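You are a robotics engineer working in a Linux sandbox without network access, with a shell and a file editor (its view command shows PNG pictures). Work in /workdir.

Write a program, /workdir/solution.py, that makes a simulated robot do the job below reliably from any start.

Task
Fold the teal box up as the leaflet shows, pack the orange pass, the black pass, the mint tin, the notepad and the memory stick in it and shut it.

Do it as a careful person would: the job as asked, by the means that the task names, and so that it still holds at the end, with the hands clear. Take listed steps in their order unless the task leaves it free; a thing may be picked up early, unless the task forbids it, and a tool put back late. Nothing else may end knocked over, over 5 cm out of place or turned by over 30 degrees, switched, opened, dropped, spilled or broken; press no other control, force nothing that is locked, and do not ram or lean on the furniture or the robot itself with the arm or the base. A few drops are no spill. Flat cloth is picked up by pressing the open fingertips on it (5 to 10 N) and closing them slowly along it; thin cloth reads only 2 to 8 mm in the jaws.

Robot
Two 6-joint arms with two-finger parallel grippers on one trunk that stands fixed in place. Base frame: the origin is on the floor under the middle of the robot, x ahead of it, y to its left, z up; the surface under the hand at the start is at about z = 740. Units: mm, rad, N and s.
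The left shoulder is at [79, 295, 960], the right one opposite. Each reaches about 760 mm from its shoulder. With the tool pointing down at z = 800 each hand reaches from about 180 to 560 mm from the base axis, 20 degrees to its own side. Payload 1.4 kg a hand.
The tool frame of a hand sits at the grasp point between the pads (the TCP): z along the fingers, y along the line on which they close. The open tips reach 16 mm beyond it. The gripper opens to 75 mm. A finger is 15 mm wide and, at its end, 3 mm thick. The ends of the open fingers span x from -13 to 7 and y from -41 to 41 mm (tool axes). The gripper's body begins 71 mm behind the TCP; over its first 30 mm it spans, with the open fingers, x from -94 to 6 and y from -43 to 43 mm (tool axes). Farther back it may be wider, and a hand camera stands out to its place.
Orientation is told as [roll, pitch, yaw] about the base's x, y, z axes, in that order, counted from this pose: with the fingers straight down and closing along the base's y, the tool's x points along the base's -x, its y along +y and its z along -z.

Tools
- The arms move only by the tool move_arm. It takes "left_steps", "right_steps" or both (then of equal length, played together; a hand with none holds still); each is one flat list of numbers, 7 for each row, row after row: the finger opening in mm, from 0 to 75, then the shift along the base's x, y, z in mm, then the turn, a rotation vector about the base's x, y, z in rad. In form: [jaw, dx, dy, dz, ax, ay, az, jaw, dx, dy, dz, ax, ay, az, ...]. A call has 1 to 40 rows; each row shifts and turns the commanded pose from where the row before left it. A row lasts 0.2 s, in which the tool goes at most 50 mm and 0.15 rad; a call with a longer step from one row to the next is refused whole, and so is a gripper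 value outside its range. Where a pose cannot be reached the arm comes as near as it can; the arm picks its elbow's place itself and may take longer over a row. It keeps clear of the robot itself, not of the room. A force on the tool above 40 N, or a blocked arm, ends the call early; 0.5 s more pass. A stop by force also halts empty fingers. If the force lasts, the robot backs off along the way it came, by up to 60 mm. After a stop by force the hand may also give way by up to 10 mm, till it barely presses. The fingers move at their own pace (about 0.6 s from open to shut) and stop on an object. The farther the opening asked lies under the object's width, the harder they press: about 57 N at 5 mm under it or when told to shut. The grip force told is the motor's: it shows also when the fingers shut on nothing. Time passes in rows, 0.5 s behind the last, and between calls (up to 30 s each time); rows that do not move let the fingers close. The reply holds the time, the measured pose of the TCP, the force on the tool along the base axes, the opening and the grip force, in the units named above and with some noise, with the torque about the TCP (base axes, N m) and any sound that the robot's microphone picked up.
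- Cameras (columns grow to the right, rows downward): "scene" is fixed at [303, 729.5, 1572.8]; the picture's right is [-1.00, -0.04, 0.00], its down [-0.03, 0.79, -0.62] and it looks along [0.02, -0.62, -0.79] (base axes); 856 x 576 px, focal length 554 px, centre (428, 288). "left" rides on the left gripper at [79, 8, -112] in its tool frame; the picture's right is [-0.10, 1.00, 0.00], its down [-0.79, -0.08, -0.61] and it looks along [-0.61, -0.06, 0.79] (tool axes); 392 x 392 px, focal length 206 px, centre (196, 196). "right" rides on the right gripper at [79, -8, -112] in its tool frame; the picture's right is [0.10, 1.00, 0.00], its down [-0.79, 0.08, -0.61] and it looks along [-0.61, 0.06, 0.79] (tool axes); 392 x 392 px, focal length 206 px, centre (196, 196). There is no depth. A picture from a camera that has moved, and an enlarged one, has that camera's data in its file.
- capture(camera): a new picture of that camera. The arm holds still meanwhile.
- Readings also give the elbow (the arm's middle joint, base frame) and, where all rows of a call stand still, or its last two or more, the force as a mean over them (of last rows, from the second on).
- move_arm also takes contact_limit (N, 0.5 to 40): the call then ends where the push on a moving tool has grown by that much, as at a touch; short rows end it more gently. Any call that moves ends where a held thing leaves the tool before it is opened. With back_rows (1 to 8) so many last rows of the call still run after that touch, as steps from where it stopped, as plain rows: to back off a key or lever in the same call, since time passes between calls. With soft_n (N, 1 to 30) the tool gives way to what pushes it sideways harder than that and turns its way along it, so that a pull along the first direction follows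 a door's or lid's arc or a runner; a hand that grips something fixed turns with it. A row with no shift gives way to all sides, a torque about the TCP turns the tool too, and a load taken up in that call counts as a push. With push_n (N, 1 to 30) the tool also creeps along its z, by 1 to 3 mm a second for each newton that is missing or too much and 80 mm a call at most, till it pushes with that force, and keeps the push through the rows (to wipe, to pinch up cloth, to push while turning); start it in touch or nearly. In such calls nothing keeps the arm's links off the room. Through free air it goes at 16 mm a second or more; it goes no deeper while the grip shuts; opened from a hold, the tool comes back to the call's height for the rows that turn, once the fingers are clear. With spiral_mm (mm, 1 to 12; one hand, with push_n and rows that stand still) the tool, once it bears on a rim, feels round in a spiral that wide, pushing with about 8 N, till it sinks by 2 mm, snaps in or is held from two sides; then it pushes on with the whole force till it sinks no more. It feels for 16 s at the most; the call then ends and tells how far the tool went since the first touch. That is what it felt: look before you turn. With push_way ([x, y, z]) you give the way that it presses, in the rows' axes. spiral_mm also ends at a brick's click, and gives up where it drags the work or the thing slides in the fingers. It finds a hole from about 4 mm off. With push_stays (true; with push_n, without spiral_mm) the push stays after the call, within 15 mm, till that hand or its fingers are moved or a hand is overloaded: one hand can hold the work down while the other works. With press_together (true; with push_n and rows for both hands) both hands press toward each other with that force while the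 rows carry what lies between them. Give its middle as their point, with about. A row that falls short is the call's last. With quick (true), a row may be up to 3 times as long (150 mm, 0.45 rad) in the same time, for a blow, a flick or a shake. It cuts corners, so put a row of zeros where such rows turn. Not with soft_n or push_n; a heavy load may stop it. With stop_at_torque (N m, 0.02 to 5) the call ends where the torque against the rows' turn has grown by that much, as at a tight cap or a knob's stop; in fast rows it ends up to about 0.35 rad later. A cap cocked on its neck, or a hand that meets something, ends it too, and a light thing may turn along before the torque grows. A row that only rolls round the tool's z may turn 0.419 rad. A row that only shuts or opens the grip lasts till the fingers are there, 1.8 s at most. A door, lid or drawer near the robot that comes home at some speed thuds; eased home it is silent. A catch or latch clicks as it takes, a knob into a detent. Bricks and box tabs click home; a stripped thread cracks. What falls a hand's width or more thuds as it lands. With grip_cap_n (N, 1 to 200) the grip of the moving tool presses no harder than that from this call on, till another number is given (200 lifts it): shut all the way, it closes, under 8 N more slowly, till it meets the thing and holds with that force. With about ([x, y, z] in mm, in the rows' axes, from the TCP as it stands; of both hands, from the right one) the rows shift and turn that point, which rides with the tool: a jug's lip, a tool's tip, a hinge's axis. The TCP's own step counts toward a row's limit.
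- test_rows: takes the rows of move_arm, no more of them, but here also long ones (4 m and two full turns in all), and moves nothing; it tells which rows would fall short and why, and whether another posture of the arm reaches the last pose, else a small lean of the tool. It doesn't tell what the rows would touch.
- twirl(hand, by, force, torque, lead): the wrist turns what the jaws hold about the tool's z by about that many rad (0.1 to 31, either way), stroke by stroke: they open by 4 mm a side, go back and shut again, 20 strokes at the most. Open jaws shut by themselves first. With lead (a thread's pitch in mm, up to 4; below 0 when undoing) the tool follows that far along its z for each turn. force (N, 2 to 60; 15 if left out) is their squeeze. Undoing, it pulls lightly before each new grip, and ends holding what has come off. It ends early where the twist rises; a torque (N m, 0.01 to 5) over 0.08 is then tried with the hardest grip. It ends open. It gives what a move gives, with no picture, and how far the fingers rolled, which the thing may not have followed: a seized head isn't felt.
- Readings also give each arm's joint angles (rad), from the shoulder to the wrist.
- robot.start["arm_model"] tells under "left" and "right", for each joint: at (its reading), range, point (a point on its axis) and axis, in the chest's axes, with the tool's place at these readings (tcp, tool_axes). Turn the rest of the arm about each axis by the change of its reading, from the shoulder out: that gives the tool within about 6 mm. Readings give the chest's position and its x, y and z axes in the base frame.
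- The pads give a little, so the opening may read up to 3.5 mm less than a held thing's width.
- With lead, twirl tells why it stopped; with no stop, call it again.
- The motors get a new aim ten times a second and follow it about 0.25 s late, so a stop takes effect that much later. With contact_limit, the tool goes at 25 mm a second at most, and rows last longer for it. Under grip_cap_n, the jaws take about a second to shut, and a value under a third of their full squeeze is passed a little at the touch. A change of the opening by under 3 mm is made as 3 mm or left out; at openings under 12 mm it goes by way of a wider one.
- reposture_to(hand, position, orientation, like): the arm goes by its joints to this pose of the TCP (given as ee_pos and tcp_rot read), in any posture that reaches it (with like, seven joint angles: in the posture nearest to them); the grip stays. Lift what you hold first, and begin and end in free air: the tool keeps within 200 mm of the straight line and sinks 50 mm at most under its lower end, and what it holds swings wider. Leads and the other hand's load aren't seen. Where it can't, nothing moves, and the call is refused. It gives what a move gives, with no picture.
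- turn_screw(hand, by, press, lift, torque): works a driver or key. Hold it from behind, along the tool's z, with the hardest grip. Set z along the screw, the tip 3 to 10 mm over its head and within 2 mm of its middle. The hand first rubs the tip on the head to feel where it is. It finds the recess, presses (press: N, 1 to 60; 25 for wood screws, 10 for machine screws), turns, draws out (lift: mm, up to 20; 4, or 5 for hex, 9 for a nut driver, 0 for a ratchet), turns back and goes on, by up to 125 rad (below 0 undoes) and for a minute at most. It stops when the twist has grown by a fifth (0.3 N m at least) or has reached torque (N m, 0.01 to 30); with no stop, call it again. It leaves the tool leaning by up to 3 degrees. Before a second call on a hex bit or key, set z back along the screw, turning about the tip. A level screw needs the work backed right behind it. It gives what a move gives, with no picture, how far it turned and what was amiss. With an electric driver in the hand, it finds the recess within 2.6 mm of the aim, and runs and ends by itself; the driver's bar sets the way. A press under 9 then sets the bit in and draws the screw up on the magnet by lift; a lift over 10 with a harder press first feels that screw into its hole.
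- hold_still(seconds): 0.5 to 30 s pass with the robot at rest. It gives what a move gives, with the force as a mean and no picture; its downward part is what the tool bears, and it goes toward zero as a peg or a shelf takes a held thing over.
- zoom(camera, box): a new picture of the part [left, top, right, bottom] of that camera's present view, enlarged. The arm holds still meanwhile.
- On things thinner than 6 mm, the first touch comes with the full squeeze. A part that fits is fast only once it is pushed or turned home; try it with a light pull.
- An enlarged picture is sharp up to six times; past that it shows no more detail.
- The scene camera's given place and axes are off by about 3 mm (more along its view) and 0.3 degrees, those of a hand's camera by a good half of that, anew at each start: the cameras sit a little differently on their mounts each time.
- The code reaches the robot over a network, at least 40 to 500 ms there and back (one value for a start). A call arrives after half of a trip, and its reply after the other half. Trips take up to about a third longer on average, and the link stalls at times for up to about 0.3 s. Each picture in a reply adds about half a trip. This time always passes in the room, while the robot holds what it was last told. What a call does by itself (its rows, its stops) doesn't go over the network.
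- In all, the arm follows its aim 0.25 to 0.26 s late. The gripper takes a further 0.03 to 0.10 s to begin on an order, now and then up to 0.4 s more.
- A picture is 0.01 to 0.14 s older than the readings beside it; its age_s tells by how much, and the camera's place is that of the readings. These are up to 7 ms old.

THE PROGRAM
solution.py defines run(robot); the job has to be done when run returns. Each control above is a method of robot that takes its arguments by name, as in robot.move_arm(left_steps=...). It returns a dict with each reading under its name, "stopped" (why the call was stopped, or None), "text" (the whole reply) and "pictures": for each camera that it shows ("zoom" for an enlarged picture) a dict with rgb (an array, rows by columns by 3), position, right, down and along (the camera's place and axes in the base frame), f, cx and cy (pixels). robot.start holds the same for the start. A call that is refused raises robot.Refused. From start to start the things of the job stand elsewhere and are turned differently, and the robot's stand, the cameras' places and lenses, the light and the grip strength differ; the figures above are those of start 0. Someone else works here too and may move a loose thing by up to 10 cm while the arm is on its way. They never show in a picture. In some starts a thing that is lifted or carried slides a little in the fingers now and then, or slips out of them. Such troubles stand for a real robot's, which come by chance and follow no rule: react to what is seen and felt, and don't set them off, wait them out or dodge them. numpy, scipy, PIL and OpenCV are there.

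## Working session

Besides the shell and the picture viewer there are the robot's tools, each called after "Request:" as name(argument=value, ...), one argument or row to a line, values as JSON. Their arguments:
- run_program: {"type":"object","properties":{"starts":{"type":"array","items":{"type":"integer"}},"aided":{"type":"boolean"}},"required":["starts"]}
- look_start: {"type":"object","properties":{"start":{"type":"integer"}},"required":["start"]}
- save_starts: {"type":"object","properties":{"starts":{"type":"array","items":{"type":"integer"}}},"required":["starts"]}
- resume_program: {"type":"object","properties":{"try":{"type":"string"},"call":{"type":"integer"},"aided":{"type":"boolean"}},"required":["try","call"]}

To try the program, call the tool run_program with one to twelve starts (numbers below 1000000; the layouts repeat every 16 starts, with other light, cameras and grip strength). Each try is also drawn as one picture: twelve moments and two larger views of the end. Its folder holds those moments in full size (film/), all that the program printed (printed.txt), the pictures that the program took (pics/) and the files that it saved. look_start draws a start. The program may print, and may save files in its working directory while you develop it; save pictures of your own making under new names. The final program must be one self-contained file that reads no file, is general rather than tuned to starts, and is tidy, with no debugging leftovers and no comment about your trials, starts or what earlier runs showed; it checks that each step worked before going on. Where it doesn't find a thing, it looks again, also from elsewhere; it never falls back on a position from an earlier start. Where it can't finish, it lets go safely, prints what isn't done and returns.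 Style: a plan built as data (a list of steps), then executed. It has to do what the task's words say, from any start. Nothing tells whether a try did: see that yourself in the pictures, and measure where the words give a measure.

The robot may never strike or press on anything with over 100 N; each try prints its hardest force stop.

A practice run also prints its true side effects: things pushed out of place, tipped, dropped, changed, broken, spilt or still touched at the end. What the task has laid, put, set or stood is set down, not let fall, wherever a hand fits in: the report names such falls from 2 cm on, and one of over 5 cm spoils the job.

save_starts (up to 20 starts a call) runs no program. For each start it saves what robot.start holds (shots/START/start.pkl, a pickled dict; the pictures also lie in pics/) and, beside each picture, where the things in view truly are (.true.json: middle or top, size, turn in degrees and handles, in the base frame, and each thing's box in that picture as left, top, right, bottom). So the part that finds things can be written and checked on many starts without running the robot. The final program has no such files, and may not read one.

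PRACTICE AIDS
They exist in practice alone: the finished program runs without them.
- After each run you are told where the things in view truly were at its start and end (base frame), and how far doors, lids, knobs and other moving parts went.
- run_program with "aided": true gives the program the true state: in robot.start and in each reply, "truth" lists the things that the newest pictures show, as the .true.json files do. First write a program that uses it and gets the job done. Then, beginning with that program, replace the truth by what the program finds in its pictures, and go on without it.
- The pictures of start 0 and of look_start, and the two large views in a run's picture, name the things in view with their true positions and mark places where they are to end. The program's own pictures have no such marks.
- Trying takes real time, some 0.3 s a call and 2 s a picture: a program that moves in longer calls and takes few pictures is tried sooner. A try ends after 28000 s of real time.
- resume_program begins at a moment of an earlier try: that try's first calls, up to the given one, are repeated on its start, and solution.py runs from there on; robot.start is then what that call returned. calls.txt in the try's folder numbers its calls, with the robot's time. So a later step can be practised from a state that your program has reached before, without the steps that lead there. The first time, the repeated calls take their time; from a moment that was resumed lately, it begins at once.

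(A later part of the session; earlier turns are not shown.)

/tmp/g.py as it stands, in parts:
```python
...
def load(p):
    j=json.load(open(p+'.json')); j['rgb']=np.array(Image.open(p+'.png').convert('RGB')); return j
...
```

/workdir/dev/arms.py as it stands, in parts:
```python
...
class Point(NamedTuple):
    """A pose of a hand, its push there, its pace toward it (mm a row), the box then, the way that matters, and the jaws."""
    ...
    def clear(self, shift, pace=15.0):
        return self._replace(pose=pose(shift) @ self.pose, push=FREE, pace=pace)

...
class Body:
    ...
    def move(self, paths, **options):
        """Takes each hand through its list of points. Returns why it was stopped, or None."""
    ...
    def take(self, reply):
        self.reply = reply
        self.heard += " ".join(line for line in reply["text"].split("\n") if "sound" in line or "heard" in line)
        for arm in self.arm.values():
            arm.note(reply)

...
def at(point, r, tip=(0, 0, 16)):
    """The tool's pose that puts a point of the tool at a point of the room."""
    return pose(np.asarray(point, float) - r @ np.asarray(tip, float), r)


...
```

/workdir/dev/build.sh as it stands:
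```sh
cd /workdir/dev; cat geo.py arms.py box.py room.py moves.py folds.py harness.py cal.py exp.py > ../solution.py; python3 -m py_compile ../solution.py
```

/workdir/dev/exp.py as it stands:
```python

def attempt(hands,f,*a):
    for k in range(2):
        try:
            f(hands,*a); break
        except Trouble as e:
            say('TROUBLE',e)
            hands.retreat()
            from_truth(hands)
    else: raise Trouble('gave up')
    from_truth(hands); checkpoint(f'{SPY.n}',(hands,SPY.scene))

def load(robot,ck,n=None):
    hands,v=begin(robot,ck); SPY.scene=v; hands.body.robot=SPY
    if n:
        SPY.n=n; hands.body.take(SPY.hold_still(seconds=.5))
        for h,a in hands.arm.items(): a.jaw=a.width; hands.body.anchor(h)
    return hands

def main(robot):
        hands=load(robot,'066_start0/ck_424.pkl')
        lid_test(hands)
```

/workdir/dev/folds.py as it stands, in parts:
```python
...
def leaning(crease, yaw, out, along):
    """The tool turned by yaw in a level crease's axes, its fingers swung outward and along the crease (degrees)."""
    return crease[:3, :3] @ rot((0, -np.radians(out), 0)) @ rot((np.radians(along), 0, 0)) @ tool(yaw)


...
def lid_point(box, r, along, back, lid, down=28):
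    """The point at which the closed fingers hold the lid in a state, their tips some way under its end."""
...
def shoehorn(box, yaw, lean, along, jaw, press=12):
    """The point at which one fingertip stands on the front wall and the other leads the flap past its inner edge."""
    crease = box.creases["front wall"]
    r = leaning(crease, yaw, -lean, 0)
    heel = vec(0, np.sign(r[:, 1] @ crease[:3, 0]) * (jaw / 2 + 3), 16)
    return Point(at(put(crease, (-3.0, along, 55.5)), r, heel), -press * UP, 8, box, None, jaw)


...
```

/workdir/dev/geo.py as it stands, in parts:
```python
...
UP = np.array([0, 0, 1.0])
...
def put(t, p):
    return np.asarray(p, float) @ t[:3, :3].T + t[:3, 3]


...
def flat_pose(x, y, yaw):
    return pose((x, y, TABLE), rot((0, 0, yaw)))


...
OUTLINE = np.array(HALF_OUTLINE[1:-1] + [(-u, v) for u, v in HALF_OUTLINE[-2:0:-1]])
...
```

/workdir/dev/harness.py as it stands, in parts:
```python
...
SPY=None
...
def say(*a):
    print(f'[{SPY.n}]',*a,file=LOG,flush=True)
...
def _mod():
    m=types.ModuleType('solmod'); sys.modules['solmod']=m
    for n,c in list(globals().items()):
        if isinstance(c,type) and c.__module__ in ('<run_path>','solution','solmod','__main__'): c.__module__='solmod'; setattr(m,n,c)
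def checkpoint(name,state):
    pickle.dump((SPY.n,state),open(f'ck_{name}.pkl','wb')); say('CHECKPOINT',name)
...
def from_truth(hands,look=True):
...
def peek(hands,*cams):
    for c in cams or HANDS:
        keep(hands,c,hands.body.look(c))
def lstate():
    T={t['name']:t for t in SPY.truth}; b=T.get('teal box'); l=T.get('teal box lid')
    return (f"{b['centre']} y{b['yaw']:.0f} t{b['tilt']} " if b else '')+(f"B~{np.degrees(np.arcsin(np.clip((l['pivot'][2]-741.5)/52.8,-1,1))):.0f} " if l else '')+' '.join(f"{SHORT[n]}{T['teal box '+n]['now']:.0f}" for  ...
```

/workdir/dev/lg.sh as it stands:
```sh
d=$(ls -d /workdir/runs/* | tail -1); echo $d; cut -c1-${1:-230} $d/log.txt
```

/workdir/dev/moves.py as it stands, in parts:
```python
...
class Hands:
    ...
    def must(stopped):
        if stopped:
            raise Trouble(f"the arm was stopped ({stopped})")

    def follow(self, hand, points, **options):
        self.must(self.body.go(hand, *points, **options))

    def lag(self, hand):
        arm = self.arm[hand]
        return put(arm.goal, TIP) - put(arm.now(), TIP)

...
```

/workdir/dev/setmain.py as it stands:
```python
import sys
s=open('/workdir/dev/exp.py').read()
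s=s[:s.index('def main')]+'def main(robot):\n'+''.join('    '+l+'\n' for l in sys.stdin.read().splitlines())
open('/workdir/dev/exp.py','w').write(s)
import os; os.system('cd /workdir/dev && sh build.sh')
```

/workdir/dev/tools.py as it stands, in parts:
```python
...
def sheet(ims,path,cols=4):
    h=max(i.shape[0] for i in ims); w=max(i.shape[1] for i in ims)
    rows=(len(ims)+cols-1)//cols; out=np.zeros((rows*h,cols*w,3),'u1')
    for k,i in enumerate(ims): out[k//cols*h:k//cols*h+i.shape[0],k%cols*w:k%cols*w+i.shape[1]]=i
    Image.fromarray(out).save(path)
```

View /tmp/a.png

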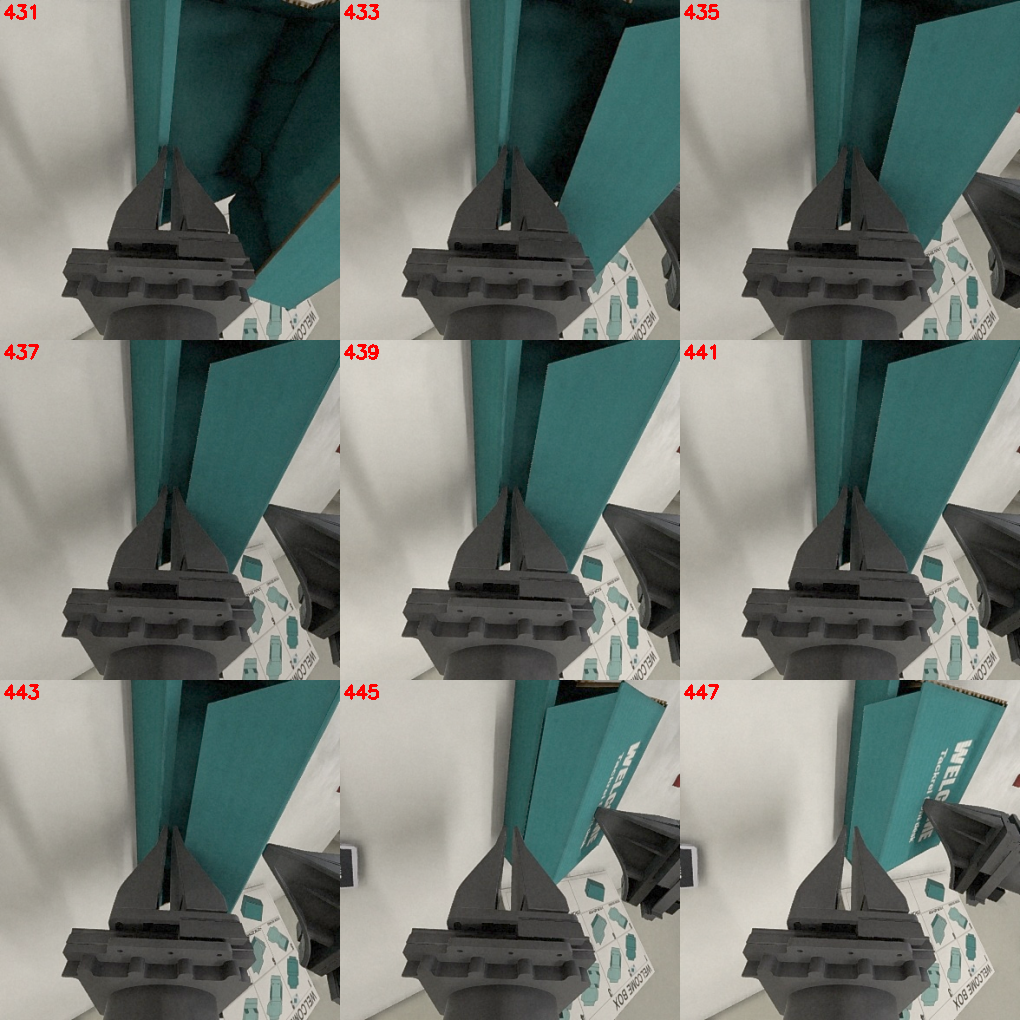

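```bash
cd /workdir/dev; python setmain.py <<'E'
hands=load(robot,'069_start0/ck_431.pkl')
box=hands.room.box; crease=box.creases['back wall']; front=box.creases['front wall']
r=leaning(crease,-90,-32,0); rr=leaning(front,90,-48,0)
def rep(*a):
    peek(hands,'right'); say(lstate(), 'lag', hands.lag('left').round(), hands.lag('right').round(), 'F', hands.arm['left'].force.round(), hands.body.heard,*a)
L=lambda lid,d=48: lid_point(box,r,0,90,lid,d)._replace(pace=5)
R=lambda v,z,f=0,pace=4: Point(at(put(box.frame,(0,v,z)),rr),f*box.frame[:3,1],pace,jaw=0)
hands.follow('left',[L(58)]); rep()
horn=shoehorn(box,90,30,0,6)
hands.follow('right',[horn.clear(3*UP),R(-105,72,0,10),R(-105,84,0,10)]); rep()
hands.follow('left',[L(71)]); rep()
checkpoint(f'{SPY.n}', (hands, SPY.scene))
hands.follow('right',[R(-77,83,2)]); rep()
hands.must(hands.body.move({'left':[L(76)._replace(pace=3)],'right':[R(-79,70,2,3.5)]})); rep()
hands.must(hands.body.move({'left':[L(80)._replace(pace=3)],'right':[R(-80,63,2,3)]})); rep()
hands.follow('right',[R(-100,68),R(-150,100,0,15)]); rep()
checkpoint(f'{SPY.n}', (hands, SPY.scene))
for point in [L(86),L(91)]+[L(91)._replace(push=-f*UP) for f in (5,10,16)]:
    hands.follow('left',[point]); rep()
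checkpoint(f'{SPY.n}', (hands, SPY.scene))
hands.body.take(hands.body.robot.hold_still(seconds=10))
for up in (0,10,25,60):
    hands.follow('left',[point.clear(up*UP)]); rep(up)
hands.body.take(hands.body.robot.hold_still(seconds=10)); rep(); from_truth(hands)
E
```

```text
(no output)
```

Request:
resume_program(
  try="069_start0",
  call=431,
  aided=true,
)

```text
start 0: the program ran to its end; ended at 1157 s after 38 calls; force stops 1, the hardest at 40 N; side effects: none; picture: runs/070_start0/film.png
truly, at the start (base frame, mm): teal box middle [365.0, -128.0, 741.0], turned -2.0 degrees; orange pass middle [271.0, -389.0, 748.0], turned -129.0 degrees; teal box inside top [365.0, -126.0, 743.0], turned -2.0 degrees; black pass middle [449.0, -418.0, 748.0], turned 164.0 degrees; mint tin middle [298.0, 353.0, 749.0], turned -4.0 degrees; notepad middle [403.0, 476.0, 749.0], turned -64.0 degrees; memory stick middle [384.0, 349.0, 749.0], turned 103.0 degrees; teal box lid flap middle [379.0, 212.0, 741.0], turned to 0.0 degrees (shut 90.0, open 0.0); teal box lid middle [374.0, 104.0, 741.0], turned to 0.0 degrees (shut 90.0, open 0.0); teal box right lid wing middle [497.0, 102.0, 741.0], turned to 0.0 degrees (shut 90.0, open 0.0); teal box left lid wing middle [252.0, 112.0, 741.0], turned to 0.0 degrees (shut 90.0, open 0.0); teal box left side middle [232.0, -122.0, 741.0], turned to 0.0 degrees (shut 90.0, open 0.0); teal box left back ear middle [237.0, -5.0, 741.0], turned to 0.0 degrees (shut 90.0, open 0.0); teal box back wall middle [370.0, -9.0, 741.0], turned to -0.0 degrees (shut 90.0, open 0.0); teal box left front ear middle [227.0, -239.0, 741.0], turned to -0.0 degrees (shut 90.0, open 0.0); teal box right back ear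 middle [502.0, -16.0, 741.0], turned to 0.0 degrees (shut 90.0, open 0.0)
truly, at the end (base frame, mm): teal box middle [382.0, -90.0, 742.0], turned 2.0 degrees; orange pass middle [271.0, -389.0, 748.0], turned -129.0 degrees; teal box inside top [382.0, -88.0, 743.0], turned 2.0 degrees; black pass middle [449.0, -418.0, 748.0], turned 164.0 degrees; mint tin middle [298.0, 353.0, 749.0], turned -4.0 degrees; notepad middle [403.0, 476.0, 749.0], turned -64.0 degrees; memory stick middle [384.0, 349.0, 749.0], turned 103.0 degrees; teal box lid middle [382.0, -86.0, 791.0], turned to 91.7 degrees (shut 90.0, open 0.0); teal box wall top middle [385.0, -179.0, 795.0], turned to 79.5 degrees (shut 90.0, open 0.0); teal box inner wall middle [385.0, -175.0, 770.0], turned to 99.6 degrees (shut 90.0, open 0.0); teal box front wall middle [385.0, -182.0, 768.0], turned to 89.6 degrees (shut 90.0, open 0.0); teal box lid flap middle [385.0, -171.0, 766.0], turned to 88.6 degrees (shut 90.0, open 0.0); teal box left front ear middle [308.0, -181.0, 768.0], turned to 89.6 degrees (shut 90.0, open 0.0); teal box right lid wing middle [485.0, -85.0, 770.0], turned to 88.1 degrees (shut 90.0, open 0.0); teal box left lid wing middle [279.0, -91.0, 770.0], turned to 88.1 degrees (shut 90.0, open 0.0); teal box right side middle [489.0, -87.0, 768.0], turned to 89.5 degrees (shut 90.0, open 0.0)
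truly, parts that move: teal box lid flap turns from 90 (shut) to 0 (open) degrees: 0 at the start, 0 to 162.7 on the way, 88.6 at the end; teal box lid turns from 90 (shut) to 0 (open) degrees: 0 at the start, -10.9 to 91.8 on the way, 91.7 at the end; teal box right lid wing turns from 90 (shut) to 0 (open) degrees: 0 at the start, 0 to 162.9 on the way, 88.1 at the end; teal box left lid wing turns from 90 (shut) to 0 (open) degrees: 0 at the start, 0 to 161.2 on the way, 88.1 at the end; teal box left side turns from 90 (shut) to 0 (open) degrees: 0 at the start, 0 to 158.5 on the way, 89.5 at the end; teal box left back ear turns from 90 (shut) to 0 (open) degrees: 0 at the start, -70.8 to 153.1 on the way, 90.6 at the end; teal box back wall turns from 90 (shut) to 0 (open) degrees: -0 at the start, -0.1 to 90.5 on the way, 90.5 at the end; teal box left front ear turns from 90 (shut) to 0 (open) degrees: -0 at the start, -70.9 to 142.2 on the way, 89.6 at the end
```

```bash
sh /workdir/dev/lg.sh 170
```

```text
/workdir/runs/070_start0
[433] [383.0, -97.0, 741.0] y2 t0 B~90 B90 Lid57 Lw87 Rw87 Fl86 T80 lag [-1.  2. -2.] [ 3. -2. -1.] F [-8.  6.  1.] 
[435] [383.0, -97.0, 741.0] y2 t0 B~90 B90 Lid57 Lw87 Rw87 Fl86 T80 lag [-1.  2. -2.] [-1.  0. -0.] F [-2.  2.  2.] 
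[437] [383.0, -97.0, 741.0] y2 t0 B~90 Lid69 Lw87 Rw87 Fl86 T80 lag [-1.  2. -3.] [-1.  0.  0.] F [-1.  1.  3.] 
[437] CHECKPOINT 437
[439] [383.0, -97.0, 741.0] y2 t0 B~90 Lid69 Lw87 Rw87 Fl109 T80 lag [-1.  2. -3.] [ 1. -1.  0.] F [-1.  3.  1.] 
[441] [383.0, -92.0, 741.0] y2 t0 B~90 Lid76 Lw88 Rw88 Fl102 T80 lag [-0. -1.  1.] [ 3. -1.  1.] F [-4.  4.  1.] 
[443] [383.0, -90.0, 741.0] y2 t0 B~90 Lid81 Lw88 Rw88 Fl97 T80 lag [-0. -2.  2.] [ 2. -1.  1.] F [-1.  2.  2.] 
[445] [383.0, -90.0, 741.0] y2 t0 B~90 Lid81 Lw88 Rw88 Fl96 T80 lag [-0. -2.  2.] [-3. -0. -3.] F [-1.  1.  2.] 
[445] CHECKPOINT 445
[447] [382.0, -90.0, 741.0] y2 t0 B~90 Lid86 Lw88 Rw88 Fl94 T80 lag [-1. -2. -0.] [-4.  0. -4.] F [ 4. -3.  1.] 
[449] [382.0, -90.0, 741.0] y2 t0 B~90 Lid90 Lw88 Rw88 Fl90 T80 lag [-0. -2. -2.] [-4.  0. -4.] F [1. 1. 2.] 
[451] [382.0, -90.0, 741.0] y2 t0 B~90 Lid92 Lw88 Rw88 Fl89 T80 lag [-0. -2.  2.] [-4.  0. -4.] F [-4.  3.  5.] 
[453] [382.0, -90.0, 741.0] y2 t0 B~90 Lid92 Lw88 Rw88 Fl89 T80 lag [-0. -1.  0.] [-4.  0. -4.] F [ 3. -2. 11.] 
[455] [382.0, -90.0, 741.0] y2 t0 B~84 Lid92 Lw88 Rw88 Fl89 T80 lag [ 0.  1. -1.] [-4.  0. -4.] F [ 3.  0. 17.] 
[455] CHECKPOINT 455
[458] [382.0, -90.0, 742.0] y2 t0 B~90 Lid92 Lw88 Rw88 Fl89 T80 lag [-2. -1.  1.] [-4.  0. -4.] F [-5.  3. -0.]  0
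[460] [382.0, -90.0, 742.0] y2 t0 B~90 Lid92 Lw88 Rw88 Fl89 T80 lag [-2. -0. -2.] [-4. -0. -4.] F [ 6. -4. -2.]  10
[462] [382.0, -90.0, 742.0] y2 t0 B~90 Lid92 Lw88 Rw88 Fl89 T80 lag [-3. -2. -1.] [-4.  0. -4.] F [-6.  5. -0.]  25
[464] [382.0, -90.0, 742.0] y2 t0 B~90 Lid92 Lw88 Rw88 Fl89 T80 lag [-3. -0. -2.] [-4.  0. -4.] F [ 3. -2. -0.]  60
[466] [382.0, -90.0, 742.0] y2 t0 B~90 Lid92 Lw88 Rw88 Fl89 T80 lag [-3. -1. -2.] [-4.  0. -4.] F [ 1. -1. -1.] 
[469] TRUTH box [382.0, -90.0, 742.0] y2 t0 Lf90 Rf90 F90 T80 I100 Lid92 Lw88 Rw88 Fl89
```

```bash
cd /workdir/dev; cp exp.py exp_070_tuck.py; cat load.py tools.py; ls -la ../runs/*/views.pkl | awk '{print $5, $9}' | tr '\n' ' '
cat > lay.py <<'E'
from load import *
import json,glob
def truth(n):
    T={}
    for f in glob.glob(f'/workdir/shots/{n}/pics/*.true.json'):
        d=json.load(open(f))
        for t in (d if isinstance(d,list) else d['things']): T[t['name']]=t
    return T
if __name__=='__main__':
    ims=[]
    for n in range(16):
        T=truth(n); im=np.full((300,420,3),255,np.uint8); P=lambda p:np.c_[210-np.array(p)[...,1].ravel()/3.2,295-np.array(p)[...,0].ravel()/3.2].round().astype(np.int32)
        b=T['teal box']; fr=flat_pose(*b['centre'][:2],np.radians(b['yaw']))
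        cv2.fillPoly(im,[P(put(fr,np.c_[OUTLINE,0*OUTLINE[:,0]]))],(0,170,170))
        for k,t in T.items():
            if 'size' in t and len(t['size'])==3:
                f=flat_pose(*t['centre'][:2],np.radians(t['yaw'])); s=np.array(t['size'])/2
                cv2.polylines(im,[P(put(f,[(s[0]*a,s[1]*c,0) for a,c in((1,1),(1,-1),(-1,-1),(-1,1))]))],True,(200,0,0))
                if k!='teal box': cv2.putText(im,k[:3],P([t['centre']])[0]-(10,0),0,.35,(0,0,0))
        for s in(1,-1): cv2.circle(im,P([(60,300*s)])[0],int(520/3.2),(150,150,255))
        for x in (200,400,600): cv2.line(im,*P([(x,-660),(x,660)]),(220,220,220))
        cv2.putText(im,f"{n} {b['centre'][:2]} {b['yaw']}",(3,12),0,.45,(0,0,255)); ims.append(im)
        print(n,[k for k in T if not k.startswith('teal')and k not in('orange pass','black pass','mint tin','notepad','memory stick')], T.get('welcome box leaflet',{}).get('centre'))
    sheet(ims,'/tmp/a.png',4)
E
python lay.py
```

```text
import sys,pickle,types,glob,json,time
import numpy as np
PARTS=open('/workdir/dev/build.sh').read().split('cat ')[1].split(' >')[0].split()
m=types.ModuleType('solmod'); sys.modules['solmod']=m
exec(compile(''.join(open('/workdir/dev/'+p).read() for p in PARTS),'/workdir/solution.py','exec'),m.__dict__)
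m.say=lambda *a: print(*a)
globals().update({k:v for k,v in m.__dict__.items() if not k.startswith('__')})
from tools import sheet
np.set_printoptions(precision=1,suppress=True,linewidth=200)
import pickle, json, sys
from geo import *
from PIL import Image
np.set_printoptions(precision=2,suppress=True,linewidth=200)
LOCAL={'teal box':(0,0),'teal box lid flap':(0,317.7),'teal box lid':(0,144.5),'teal box right lid wing':(102,231.2),'teal box left lid wing':(-102,231.2),'teal box left side':(-106.6,0),'teal box right side':(106.6,0),'teal box left back ear':(-133.8,88.3),'teal box right back ear':(133.8,88.3),'teal box left front ear':(-133.8,-88.3),'teal box right front ear':(133.8,-88.3),'teal box back wall':(0,91.7),'teal box front wall':(0,-91.7),'teal box wall top':(0,-145),'teal box inner wall':(0,-151.7)}
def true_flat(truths):
    T={t['name']:t for tr in truths for t in tr}
    A=np.array([LOCAL[n] for n in T if n in LOCAL]); B=np.array([T[n].get('pivot',T[n].get('centre'))[:2] for n in T if n in LOCAL])
    a,b=A-A.mean(0),B-B.mean(0)
    yaw=np.arctan2((a[:,0]*b[:,1]-a[:,1]*b[:,0]).sum(),(a*b).sum())
    t=B.mean(0)-rot((0,0,yaw))[:2,:2]@A.mean(0)
    return flat_pose(*t,yaw)
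def sheet(ims,path,cols=4):
    h=max(i.shape[0] for i in ims); w=max(i.shape[1] for i in ims)
    rows=(len(ims)+cols-1)//cols; out=np.zeros((rows*h,cols*w,3),'u1')
    for k,i in enumerate(ims): out[k//cols*h:k//cols*h+i.shape[0],k%cols*w:k%cols*w+i.shape[1]]=i
    Image.fromarray(out).save(path)
3808519 ../runs/037_start0/views.pkl 6221566 ../runs/038_start0/views.pkl 3343319 ../runs/039_start0/views.pkl 23954234 ../runs/040_start0/views.pkl 15320045 ../runs/041_start0/views.pkl 13372332 ../runs/042_start0/views.pkl 34447711 ../runs/043_start0/views.pkl 33517743 ../runs/044_start0/views.pkl 5 ../runs/045_start0/views.pkl 5 ../runs/046_start0/views.pkl 5 ../runs/047_start0/views.pkl 9939865 ../runs/048_start0/views.pkl 3343174 ../runs/049_start0/views.pkl 3343197 ../runs/050_start0/views.pkl 4826639 ../runs/051_start0/views.pkl 10869801 ../runs/052_start0/views.pkl 35000491 ../runs/053_start0/views.pkl 6686229 ../runs/054_start0/views.pkl 5 ../runs/055_start0/views.pkl 5 ../runs/056_start0/views.pkl 930516 ../runs/057_start0/views.pkl 5 ../runs/058_start0/views.pkl 5 ../runs/059_start0/views.pkl 5 ../runs/060_start0/views.pkl 5 ../runs/061_start0/views.pkl 13283341 ../runs/062_start0/views.pkl 10870122 ../runs/063_start0/views.pkl 6686539 ../runs/064_start0/views.pkl 6686163 ../runs/065_start0/views.pkl 5756452 ../runs/066_start0/views.pkl 15517212 ../runs/067_start0/views.pkl 9385381 ../runs/068_start0/views.pkl 10780504 ../runs/069_start0/views.pkl 10318387 ../runs/070_start0/views.pkl 0 [] None
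1 ['green lanyard head'] None
2 ['green lanyard head', 'long lanyard rest'] None
3 [] None
4 [] None
5 [] None
6 ['green lanyard head', 'long lanyard rest'] None
7 ['green lanyard head'] None
8 [] None
9 [] None
10 [] None
11 [] None
12 [] None
13 [] None
14 [] None
15 [] None
```

View /tmp/a.png

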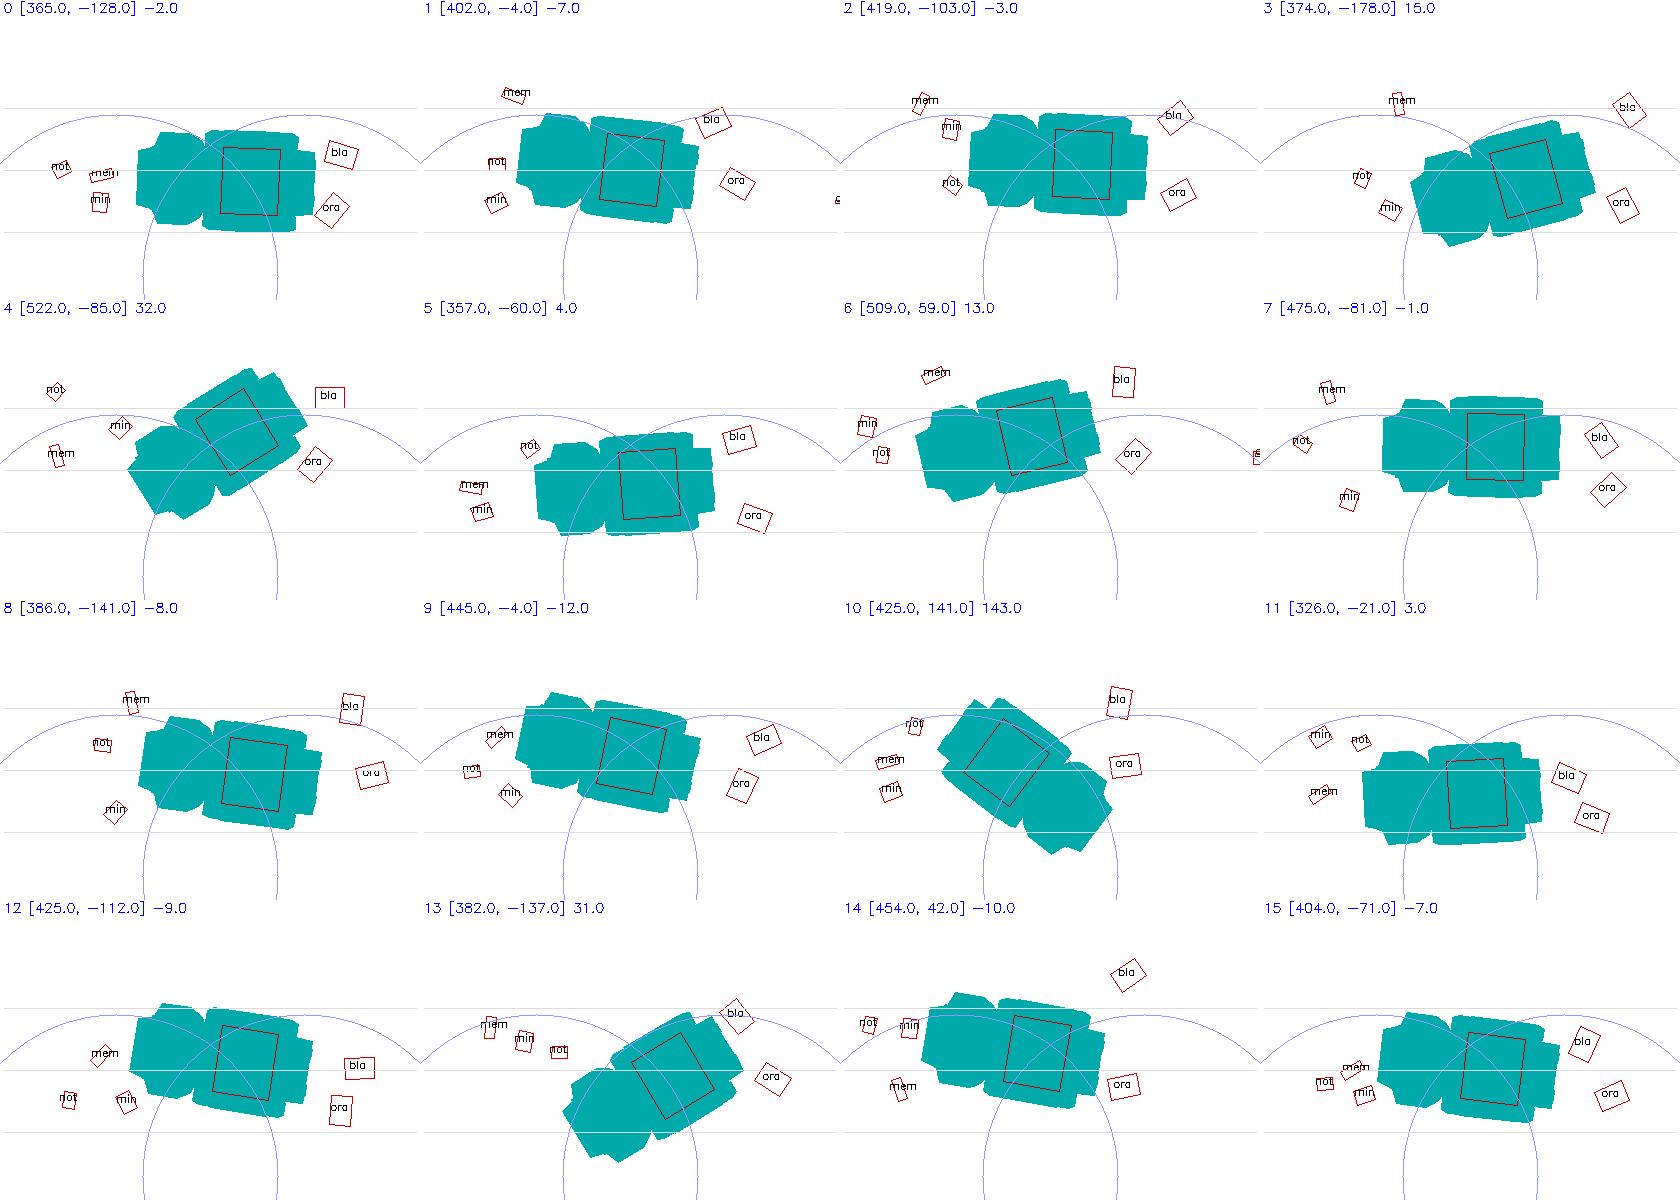

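```bash
cd /workdir/runs; cut -c1-125 040_start0/log.txt | head -75; echo; cut -c1-125 053_start0/log.txt | tail -42; echo;  cut -c1-125 054_start0/log.txt | head -20
```

```text
[132] choose 0.71 right [  0 -10  18 -45] 1.00 left [-77.  62.  90.   0.   0.] 1.00
[132] route 0.22
[139] Rs=140.7 tip [ 86. -41.  30.] lag [-10.  -3.   1.] trim 4.0 F [9. 0. 9.]
[144] Rs=137.4 tip [103. -38.  14.] lag [-31.  -4.  11.] trim 22.0 F [11. -1. 14.]
[149] TRUTH box [387.0, -111.0, 742.0] y-6 t0 Ls68 Rs81 Lf0 Rf-3 Lb0 Rb-3 F0 B0 Lw87
[149] CHECKPOINT 149
[149] choose 0.34 right [-90 -10 -18  45] 0.77 left [-26.  62.  45.  34. -70.] 1.00
[156] Ls=140.6 tip [-78. -45.  31.] lag [ 2. -0. -2.] trim 2.0 F [-10.   2.   8.]
[159] Ls=159.4 tip [-71. -45.  20.] lag [-2.  0.  4.] trim 7.0 F [-8.  2. 12.]
[164] TRUTH box [387.0, -111.0, 742.0] y-6 t0 Ls87 Rs81 Lf-34 Lb-34 Rb-3 F0 B-0 Lid-0 Lw87
[164] CHECKPOINT 164
[164] choose 0.54 right [315  18 180] 0.74 left [-77.  62.  45.  18. -70.] 1.00
[171] Lf=132.5 tip [-75. -67.  37.] lag [ 2. -2. -1.] trim 2.0 F [ 0. -2.  0.]
[172] Lf=137.7 tip [-77. -64.  35.] lag [1. 0. 0.] trim 2.0 F [ 2.  0. -1.]
[177] TRUTH box [387.0, -111.0, 742.0] y-6 t0 Ls82 Lf71 Lb-34 F-0 T0 I0 B0 Lid-0 Lw87
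[177] CHECKPOINT 177
[177] choose 0.92 right [270   0   0] 0.96 left [-77.  62. -45.   0.   0.] 0.95
[184] Rf=134.1 tip [ 82. -69.  40.] lag [-7.  1. -3.] trim 3.0 F [-2. -2.  0.]
[185] Rf=137.7 tip [ 83. -65.  40.] lag [-4.  1. -3.] trim 3.0 F [-7. -3.  1.]
[190] TRUTH box [387.0, -111.0, 742.0] y-6 t0 Ls82 Rs77 Lf71 Rf72 Lb-34 F-0 T0 I0 B0
[190] CHECKPOINT 190
[190] choose 0.2 left [315  18 270] 0.35 right [-77. -62. -45.   0.   0.] 1.00
[197] Lb=134.6 tip [-85.  70.  39.] lag [ 7. -5.  0.] trim 1.0 F [-1.  4.  0.]
[198] Lb=141.9 tip [-88.  66.  38.] lag [ 6. -5.  0.] trim 1.0 F [ 5. -2. -2.]
[203] TRUTH box [387.0, -111.0, 742.0] y-6 t0 Ls80 Lf71 Lb72 F0 T0 I0 B-0 Lid-0 Lw87
[203] CHECKPOINT 203
[203] choose 1.0 right [-30 -40 -90   0   0] 1.00 left [ 60 -30 -90   0   0] 1.00
[211] TRUTH box [377.0, -130.0, 742.0] y-6 t0 Ls80 Lf71 Rb-3 F0 T0 B-0 Lid0 Rw85 Fl87
[211] CHECKPOINT 211
[211] TROUBLE no room for the hands
[214] anchor left [0.  0.3 0.2] 
[215] anchor right [-0.3 -0.1  0.4] 
[218] TRUTH box [377.0, -130.0, 742.0] y-6 t0 Ls80 Lf71 Rf72 Rb-3 F0 B-0 Lid0 Rw85 Fl87
[218] TROUBLE no room for the hands
[221] anchor left [0.5 0.4 0.3] 
[222] anchor right [-0.2  0.1 -0.2] 
[225] TRUTH box [377.0, -130.0, 742.0] y-6 t0 Ls80 Lf71 Rf72 Rb-3 F0 B-0 Lid0 Rw85 Fl87
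    attempt(hands,push,'right back ear',138)
    ~~~~~~~^^^^^^^^^^^^^^^^^^^^^^^^^^^^^^^^^
  File "solution.py", line 1238, in attempt
    else: raise Trouble('gave up')
          ^^^^^^^^^^^^^^^^^^^^^^^^
solmod.Trouble: gave up

[306] pry 16.7 38.8 w 52.2 G 7.5 a 31.0 in [  6. -14.   6.] F [-1. -6. 20.] 380.0, -109.  y0 
[307] rest 17.3
[308] grip 2.7 14.7 w 61.6 G 10.9 a -2.0 in [ -3. -14.   4.] F [-3. -5. 24.] 381.0, -114.  y0 
[309] rock 8.7 25.7 w 53.3 G 11.0 a -2.0 in [ -1. -13.   4.] F [ 1. -6. 23.] 381.0, -114.  y0 
[310] rock 14.3 33.3 w 44.3 G 1.1 a -3.0 in [ -1. -13.   4.] F [-0. -6. 23.] 381.0, -114.  y0 
[311] shut 20.1 65.4 w 14.8 G 1.9 a -1.0 in [ -1. -14.   4.] F [ 0. -4. 23.] 381.0, -114.  y0 
[312] pry 65.5 56.5 w 8.6 G 5.0 a 32.0 in [  3. -14.   7.] F [-1. -5. 19.] 381.0, -114.  y0 
[313] rest 63.099999999999994
[317] TRUTH box [381.0, -114.0, 742.0] y0 t0 Ls85 Rs85 Lf82 Rf84 Lb91 Rb89 F-0 T31 I32
[317] CHECKPOINT 317
[317] choose 0.76 right [90 30  0 25] 0.79 left [-26.  62.  45.   0.   0.] 0.86
[326] F=5.6 T=33.2 I=32.6 tip [ 20. -71.  49.] lag [  5. -16.  -5.] trim 0.0 F [ 0. -1.  0.]
[331] TRUTH box [383.0, -107.0, 742.0] y2 t0 Ls85 Rs85 Lf85 Lb91 Rb89 F4 T25 I24 B0
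[331] CHECKPOINT 331
[331] choose 0.7 right [ 90   0 -20] 0.82 left [26. 62. 90. 34. 25.] 0.90
[338] F=2.6 T=23.4 I=28.5 tip [ -22. -168.   24.] lag [ 2. -4. -2.] trim 0.0 F [-3.  1.  1.] w 7.9 [None, 84.6, 84.6, 84.5] 
[339] F=8.4 T=31.3 I=29.6 tip [ -21. -147.   56.] lag [ 1. -1. -0.] trim 0.0 F [-2.  0. -2.] w 38.2 [None, 84.6, 84.6, 84.5] 
[340] F=6.9 T=41.8 I=39.4 tip [ -21. -117.   53.] lag [ 1.  4. -1.] trim 0.0 F [ 5. -3. -1.] w 74.9 [None, 84.6, 84.6, 84.5] 
[341] F=3.4 T=38.7 I=37.0 tip [ -22. -119.   35.] lag [ 2. 12. 11.] trim 0.0 F [-1. -1.  2.] w 72.0 [None, 84.6, 84.6, 84.5] 
[342] F=16.0 T=59.9 I=47.5 tip [ -22. -113.   40.] lag [ 1. 30. 12.] trim 0.0 F [ 5. -6. -1.] w 48.6 [None, 84.6, 84.6, 84.5]
[343] F=15.8 T=68.4 I=52.3 tip [ -22. -115.   34.] lag [ 1. 37.  8.] trim 0.0 F [-2. -8.  3.] w 36.7 [None, 84.6, 84.6, 84.5]
[344] F=14.2 T=69.7 I=52.7 tip [ -23. -117.   30.] lag [ 1. 39.  3.] trim 0.0 F [-4. -8.  5.] w 34.6 [None, 84.6, 84.6, 84.5]
[345] F=11.2 T=75.8 I=53.1 tip [ -22. -117.   24.] lag [ 1. 39. -1.] trim 0.0 F [ -6. -10.   5.] w 32.0 [None, 84.6, 84.6, 84
[346] F=8.0 T=85.5 I=53.5 tip [ -22. -117.   21.] lag [ 1. 39. -4.] trim 0.0 F [ 1. -8.  5.] w 29.9 [None, 84.6, 84.6, 84.5] 
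[347] LEFT 7 9
[350] F=-0.0 T=63.4 I=43.0 tip [ -23. -125.   20.] lag [ 2. 37. -8.] trim 0.0 F [-0. -7.  6.] w 6.5 [None, 84.6, 84.5, 84.4] 
[351] F=-0.0 T=61.0 I=40.0 tip [ -25. -130.   10.] lag [ 3. 42.  2.] trim 0.0 F [ 2. -8.  9.] w 6.5 [None, 84.6, 84.5, 84.4] 
[352] F=-0.0 T=61.1 I=39.4 tip [ -25. -131.    6.] lag [ 4. 43.  6.] trim 0.0 F [ 1. -7. 19.] w 6.5 [None, 84.6, 84.5, 84.4] 
[353] F=-0.1 T=61.5 I=39.4 tip [ -26. -132.    7.] lag [ 4. 44.  5.] trim 0.0 F [-1. -7. 23.] w 6.5 [None, 84.6, 84.5, 84.4] 
[354] F=-0.1 T=61.5 I=39.4 tip [ -26. -132.    7.] lag [ 5. 44.  4.] trim 0.0 F [ 1. -8. 28.] w 6.5 [None, 84.6, 84.5, 84.4] 
[360] TRUTH box [383.0, -92.0, 742.0] y1 t0 Rs85 Lf84 Rf84 Lb91 Rb89 F6 T42 I33 B-0
[360] CHECKPOINT 360
[360] TROUBLE no room for the hands
[367] TRUTH box [383.0, -92.0, 742.0] y1 t0 Rs85 Lf84 Rf84 Lb91 Rb89 F6 T42 I33 B-0
[367] TROUBLE no room for the hands
[374] TRUTH box [383.0, -92.0, 742.0] y1 t0 Rs85 Lf84 Rf84 Lb91 Rb89 F6 T42 I33 B-0
    attempt(hands,lift_lid)
    ~~~~~~~^^^^^^^^^^^^^^^^
  File "solution.py", line 1334, in attempt
    else: raise Trouble('gave up')
          ^^^^^^^^^^^^^^^^^^^^^^^^
solmod.Trouble: gave up

[317] choose 0.92 right [ 90   0 -25] 1.00 left [-26.  62. -45.  18. -70.] 1.00
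[324] F=3.1 T=36.3 I=35.1 tip [ -28. -149.    6.] lag [ 3. -5. -2.] trim 0.0 F [-0. -7.  1.]
[325] F=3.1 T=36.3 I=35.1 tip [ -28. -149.    6.] lag [ 3. -5. -2.] trim 0.0 F [ 1. -8. -0.]
[326] F=10.4 T=36.3 I=34.4 tip [ -28. -147.   14.] lag [ 3. -6.  1.] trim 0.0 F [-0. -6. -2.]
[327] F=13.8 T=36.3 I=34.3 tip [ -28. -146.   21.] lag [ 3. -4.  5.] trim 0.0 F [ 0. -5. -4.]
[328] F=17.7 T=36.3 I=34.3 tip [ -28. -144.   28.] lag [ 3. -1.  7.] trim 0.0 F [ 0. -6. -3.]
[329] F=26.8 T=36.3 I=34.3 tip [ -29. -139.   35.] lag [4. 1. 9.] trim 0.0 F [ 0. -8. -0.]
[330] F=20.8 T=36.3 I=33.9 tip [ -27. -141.   25.] lag [ 2. 18.  8.] trim 0.0 F [ 0. -5.  1.]
[331] F=29.1 T=37.4 I=33.9 tip [ -27. -133.   32.] lag [ 2. 19.  6.] trim 0.0 F [ 1. -6. -2.]
[332] F=36.2 T=37.9 I=33.9 tip [ -25. -125.   38.] lag [ 0. 19.  4.] trim 0.0 F [ 2. -8. -0.]
[333] F=44.0 T=38.8 I=33.7 tip [ -24. -116.   44.] lag [-1. 17.  1.] trim 0.0 F [-2. -9.  1.]
[336] F=82.8 T=36.8 I=32.9 tip [-26. -80.  59.] lag [  1. -13. -14.] trim 8.0 F [-0. -4.  5.]
[341] TRUTH box [383.0, -95.0, 742.0] y1 t0 Ls85 Rs84 Lf85 Lb91 Rb89 F43 T31 I33 B-0
[341] CHECKPOINT 341
[341] choose 0.59 right [ 90   0 -20] 0.82 left [26. 62. 90. 34. 25.] 0.71
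[348] F=42.8 T=30.9 I=32.7 tip [ -22. -149.   55.] lag [2. 1. 2.] trim 0.0 F [ 2. -1. -1.] w 38.9 [None, 84.5, 84.6, 84.5] 
[349] F=60.5 T=33.4 I=33.1 tip [ -21. -139.   57.] lag [ 1.  3. -1.] trim 0.0 F [ 2. -2. -1.] w 67.0 [None, 84.5, 85.1, 84.8]
[350] F=77.4 T=39.5 I=37.9 tip [ -21. -116.   53.] lag [ 1.  3. -1.] trim 0.0 F [-0. -2.  2.] w 74.9 [None, 84.5, 87.8, 87.7]
[351] F=77.9 T=55.2 I=51.3 tip [ -23. -108.   44.] lag [3. 1. 1.] trim 0.0 F [ 0. -1.  6.] w 69.1 [None, 84.6, 87.9, 87.8] 
[352] F=86.5 T=51.9 I=49.6 tip [-22. -86.  50.] lag [2. 3. 2.] trim 0.0 F [ 1. -0.  0.] w 45.4 [None, 85.1, 89.1, 89.1] 
```

```bash
cd /workdir/runs; sed -n '/^def main/,$p' 061_start0/solution.py; cut -c1-170 061_start0/log.txt
```

```text
def main(robot):
    hands=load(robot,'057_start0/ck_349.pkl')
    box=hands.room.box; crease=box.creases['front wall']; h='right'
    def rep(*a): report(hands, "front wall", h, 'w', hands.arm[h].width, 'G', hands.body.reply[h + '_grip_force'], 'M', hands.body.reply[h + '_moment'], hands.body.heard, *a)
    P=lambda tilt,z,f,jaw: Point(at(put(crease, (-3.4, -45, z)), leaning(crease, 90, 0, -tilt)), -f*UP, 6, None, None, jaw)
    hands.follow(h,[P(0,14,0,13)]*3,grip_cap_n=30); rep()
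    hands.follow(h,[P(10,18,0,13),P(21,24,0,13)]); rep()
    hands.arm[h].contact=vec(-98,0,-62)
    hands.follow(h,[P(21,22,0,9.6)]*4); rep()
    for f in (6,12,18,24,28):
        hands.follow(h,[P(21,18,f,9.6)]*2); rep(f)
    hands.follow(h,[P(21,24,0,9.6)]); rep()
    hands.follow(h,[P(21,26,0,30)]*4); rep()
[350] F=89.6 T=67.6 I=106.7 tip [-44. -87.  18.] lag [-1. -1. -2.] trim 0.0 F [-2.  1.  1.] w 13.0 G 2.2 M [0.09, -0.01, -0.08] 
[351] F=89.6 T=66.8 I=106.8 tip [-46. -87.  22.] lag [ 1. -1.  3.] trim 0.0 F [-6. -0. -2.] w 13.0 G 2.7 M [0.03, -0.01, -0.03] 
[352] LEFT 2 4
[355] F=90.1 T=68.1 I=111.9 tip [-46. -89.  22.] lag [1. 0. 1.] trim 0.0 F [ 2. -0.  1.] w 9.4 G 6.0 M [0.01, -0.01, -0.13] 
[356] F=90.1 T=68.1 I=111.9 tip [-46. -88.  23.] lag [ 1. -0. -3.] trim 0.0 F [ 4. -0.  8.] w 9.4 G 6.4 M [0.02, -0.15, -0.04]  6
[357] F=90.1 T=68.1 I=111.9 tip [-48. -87.  21.] lag [ 3. -1. -1.] trim 0.0 F [ 2. -0. 13.] w 9.4 G 5.9 M [0.09, -0.94, -0.01]  12
[358] F=89.9 T=73.3 I=106.9 tip [-49. -88.  21.] lag [ 4. -1. -1.] trim 0.0 F [ 2.  1. 18.] w 9.4 G 6.2 M [0.1, -1.56, 0.07]  18
[359] F=89.9 T=80.7 I=99.7 tip [-51. -88.  21.] lag [ 6. -0. -1.] trim 0.0 F [-4. -1. 26.] w 9.4 G 7.0 M [0.37, -3.59, 0.01] heard: click, click 24
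[360] F=89.9 T=80.8 I=99.6 tip [-53. -89.  19.] lag [8. 1. 1.] trim 0.0 F [ 0.  0. 28.] w 9.4 G 7.0 M [0.38, -3.6, -0.02] heard: click, click 28
[361] F=89.6 T=80.8 I=99.6 tip [-46. -89.  18.] lag [1. 1. 8.] trim 0.0 F [ 5.  1. -6.] w 9.4 G 6.3 M [0.04, 0.04, -0.07] heard: click, click
[362] STOP stopped in row 2 (left hand): the force on the tool passed its limit at 40 N (the readings are from after the stop); the commanded pose is now the measured one
  File "solution.py", line 782, in follow
    self.must(self.body.go(hand, *points, **options))
    ~~~~~~~~~^^^^^^^^^^^^^^^^^^^^^^^^^^^^^^^^^^^^^^^^
  File "solution.py", line 779, in must
    raise Trouble(f"the arm was stopped ({stopped})")
solmod.Trouble: the arm was stopped (stopped in row 2 (left hand): the force on the tool passed its limit at 40 N (the readings are from after the stop); the commanded po
```

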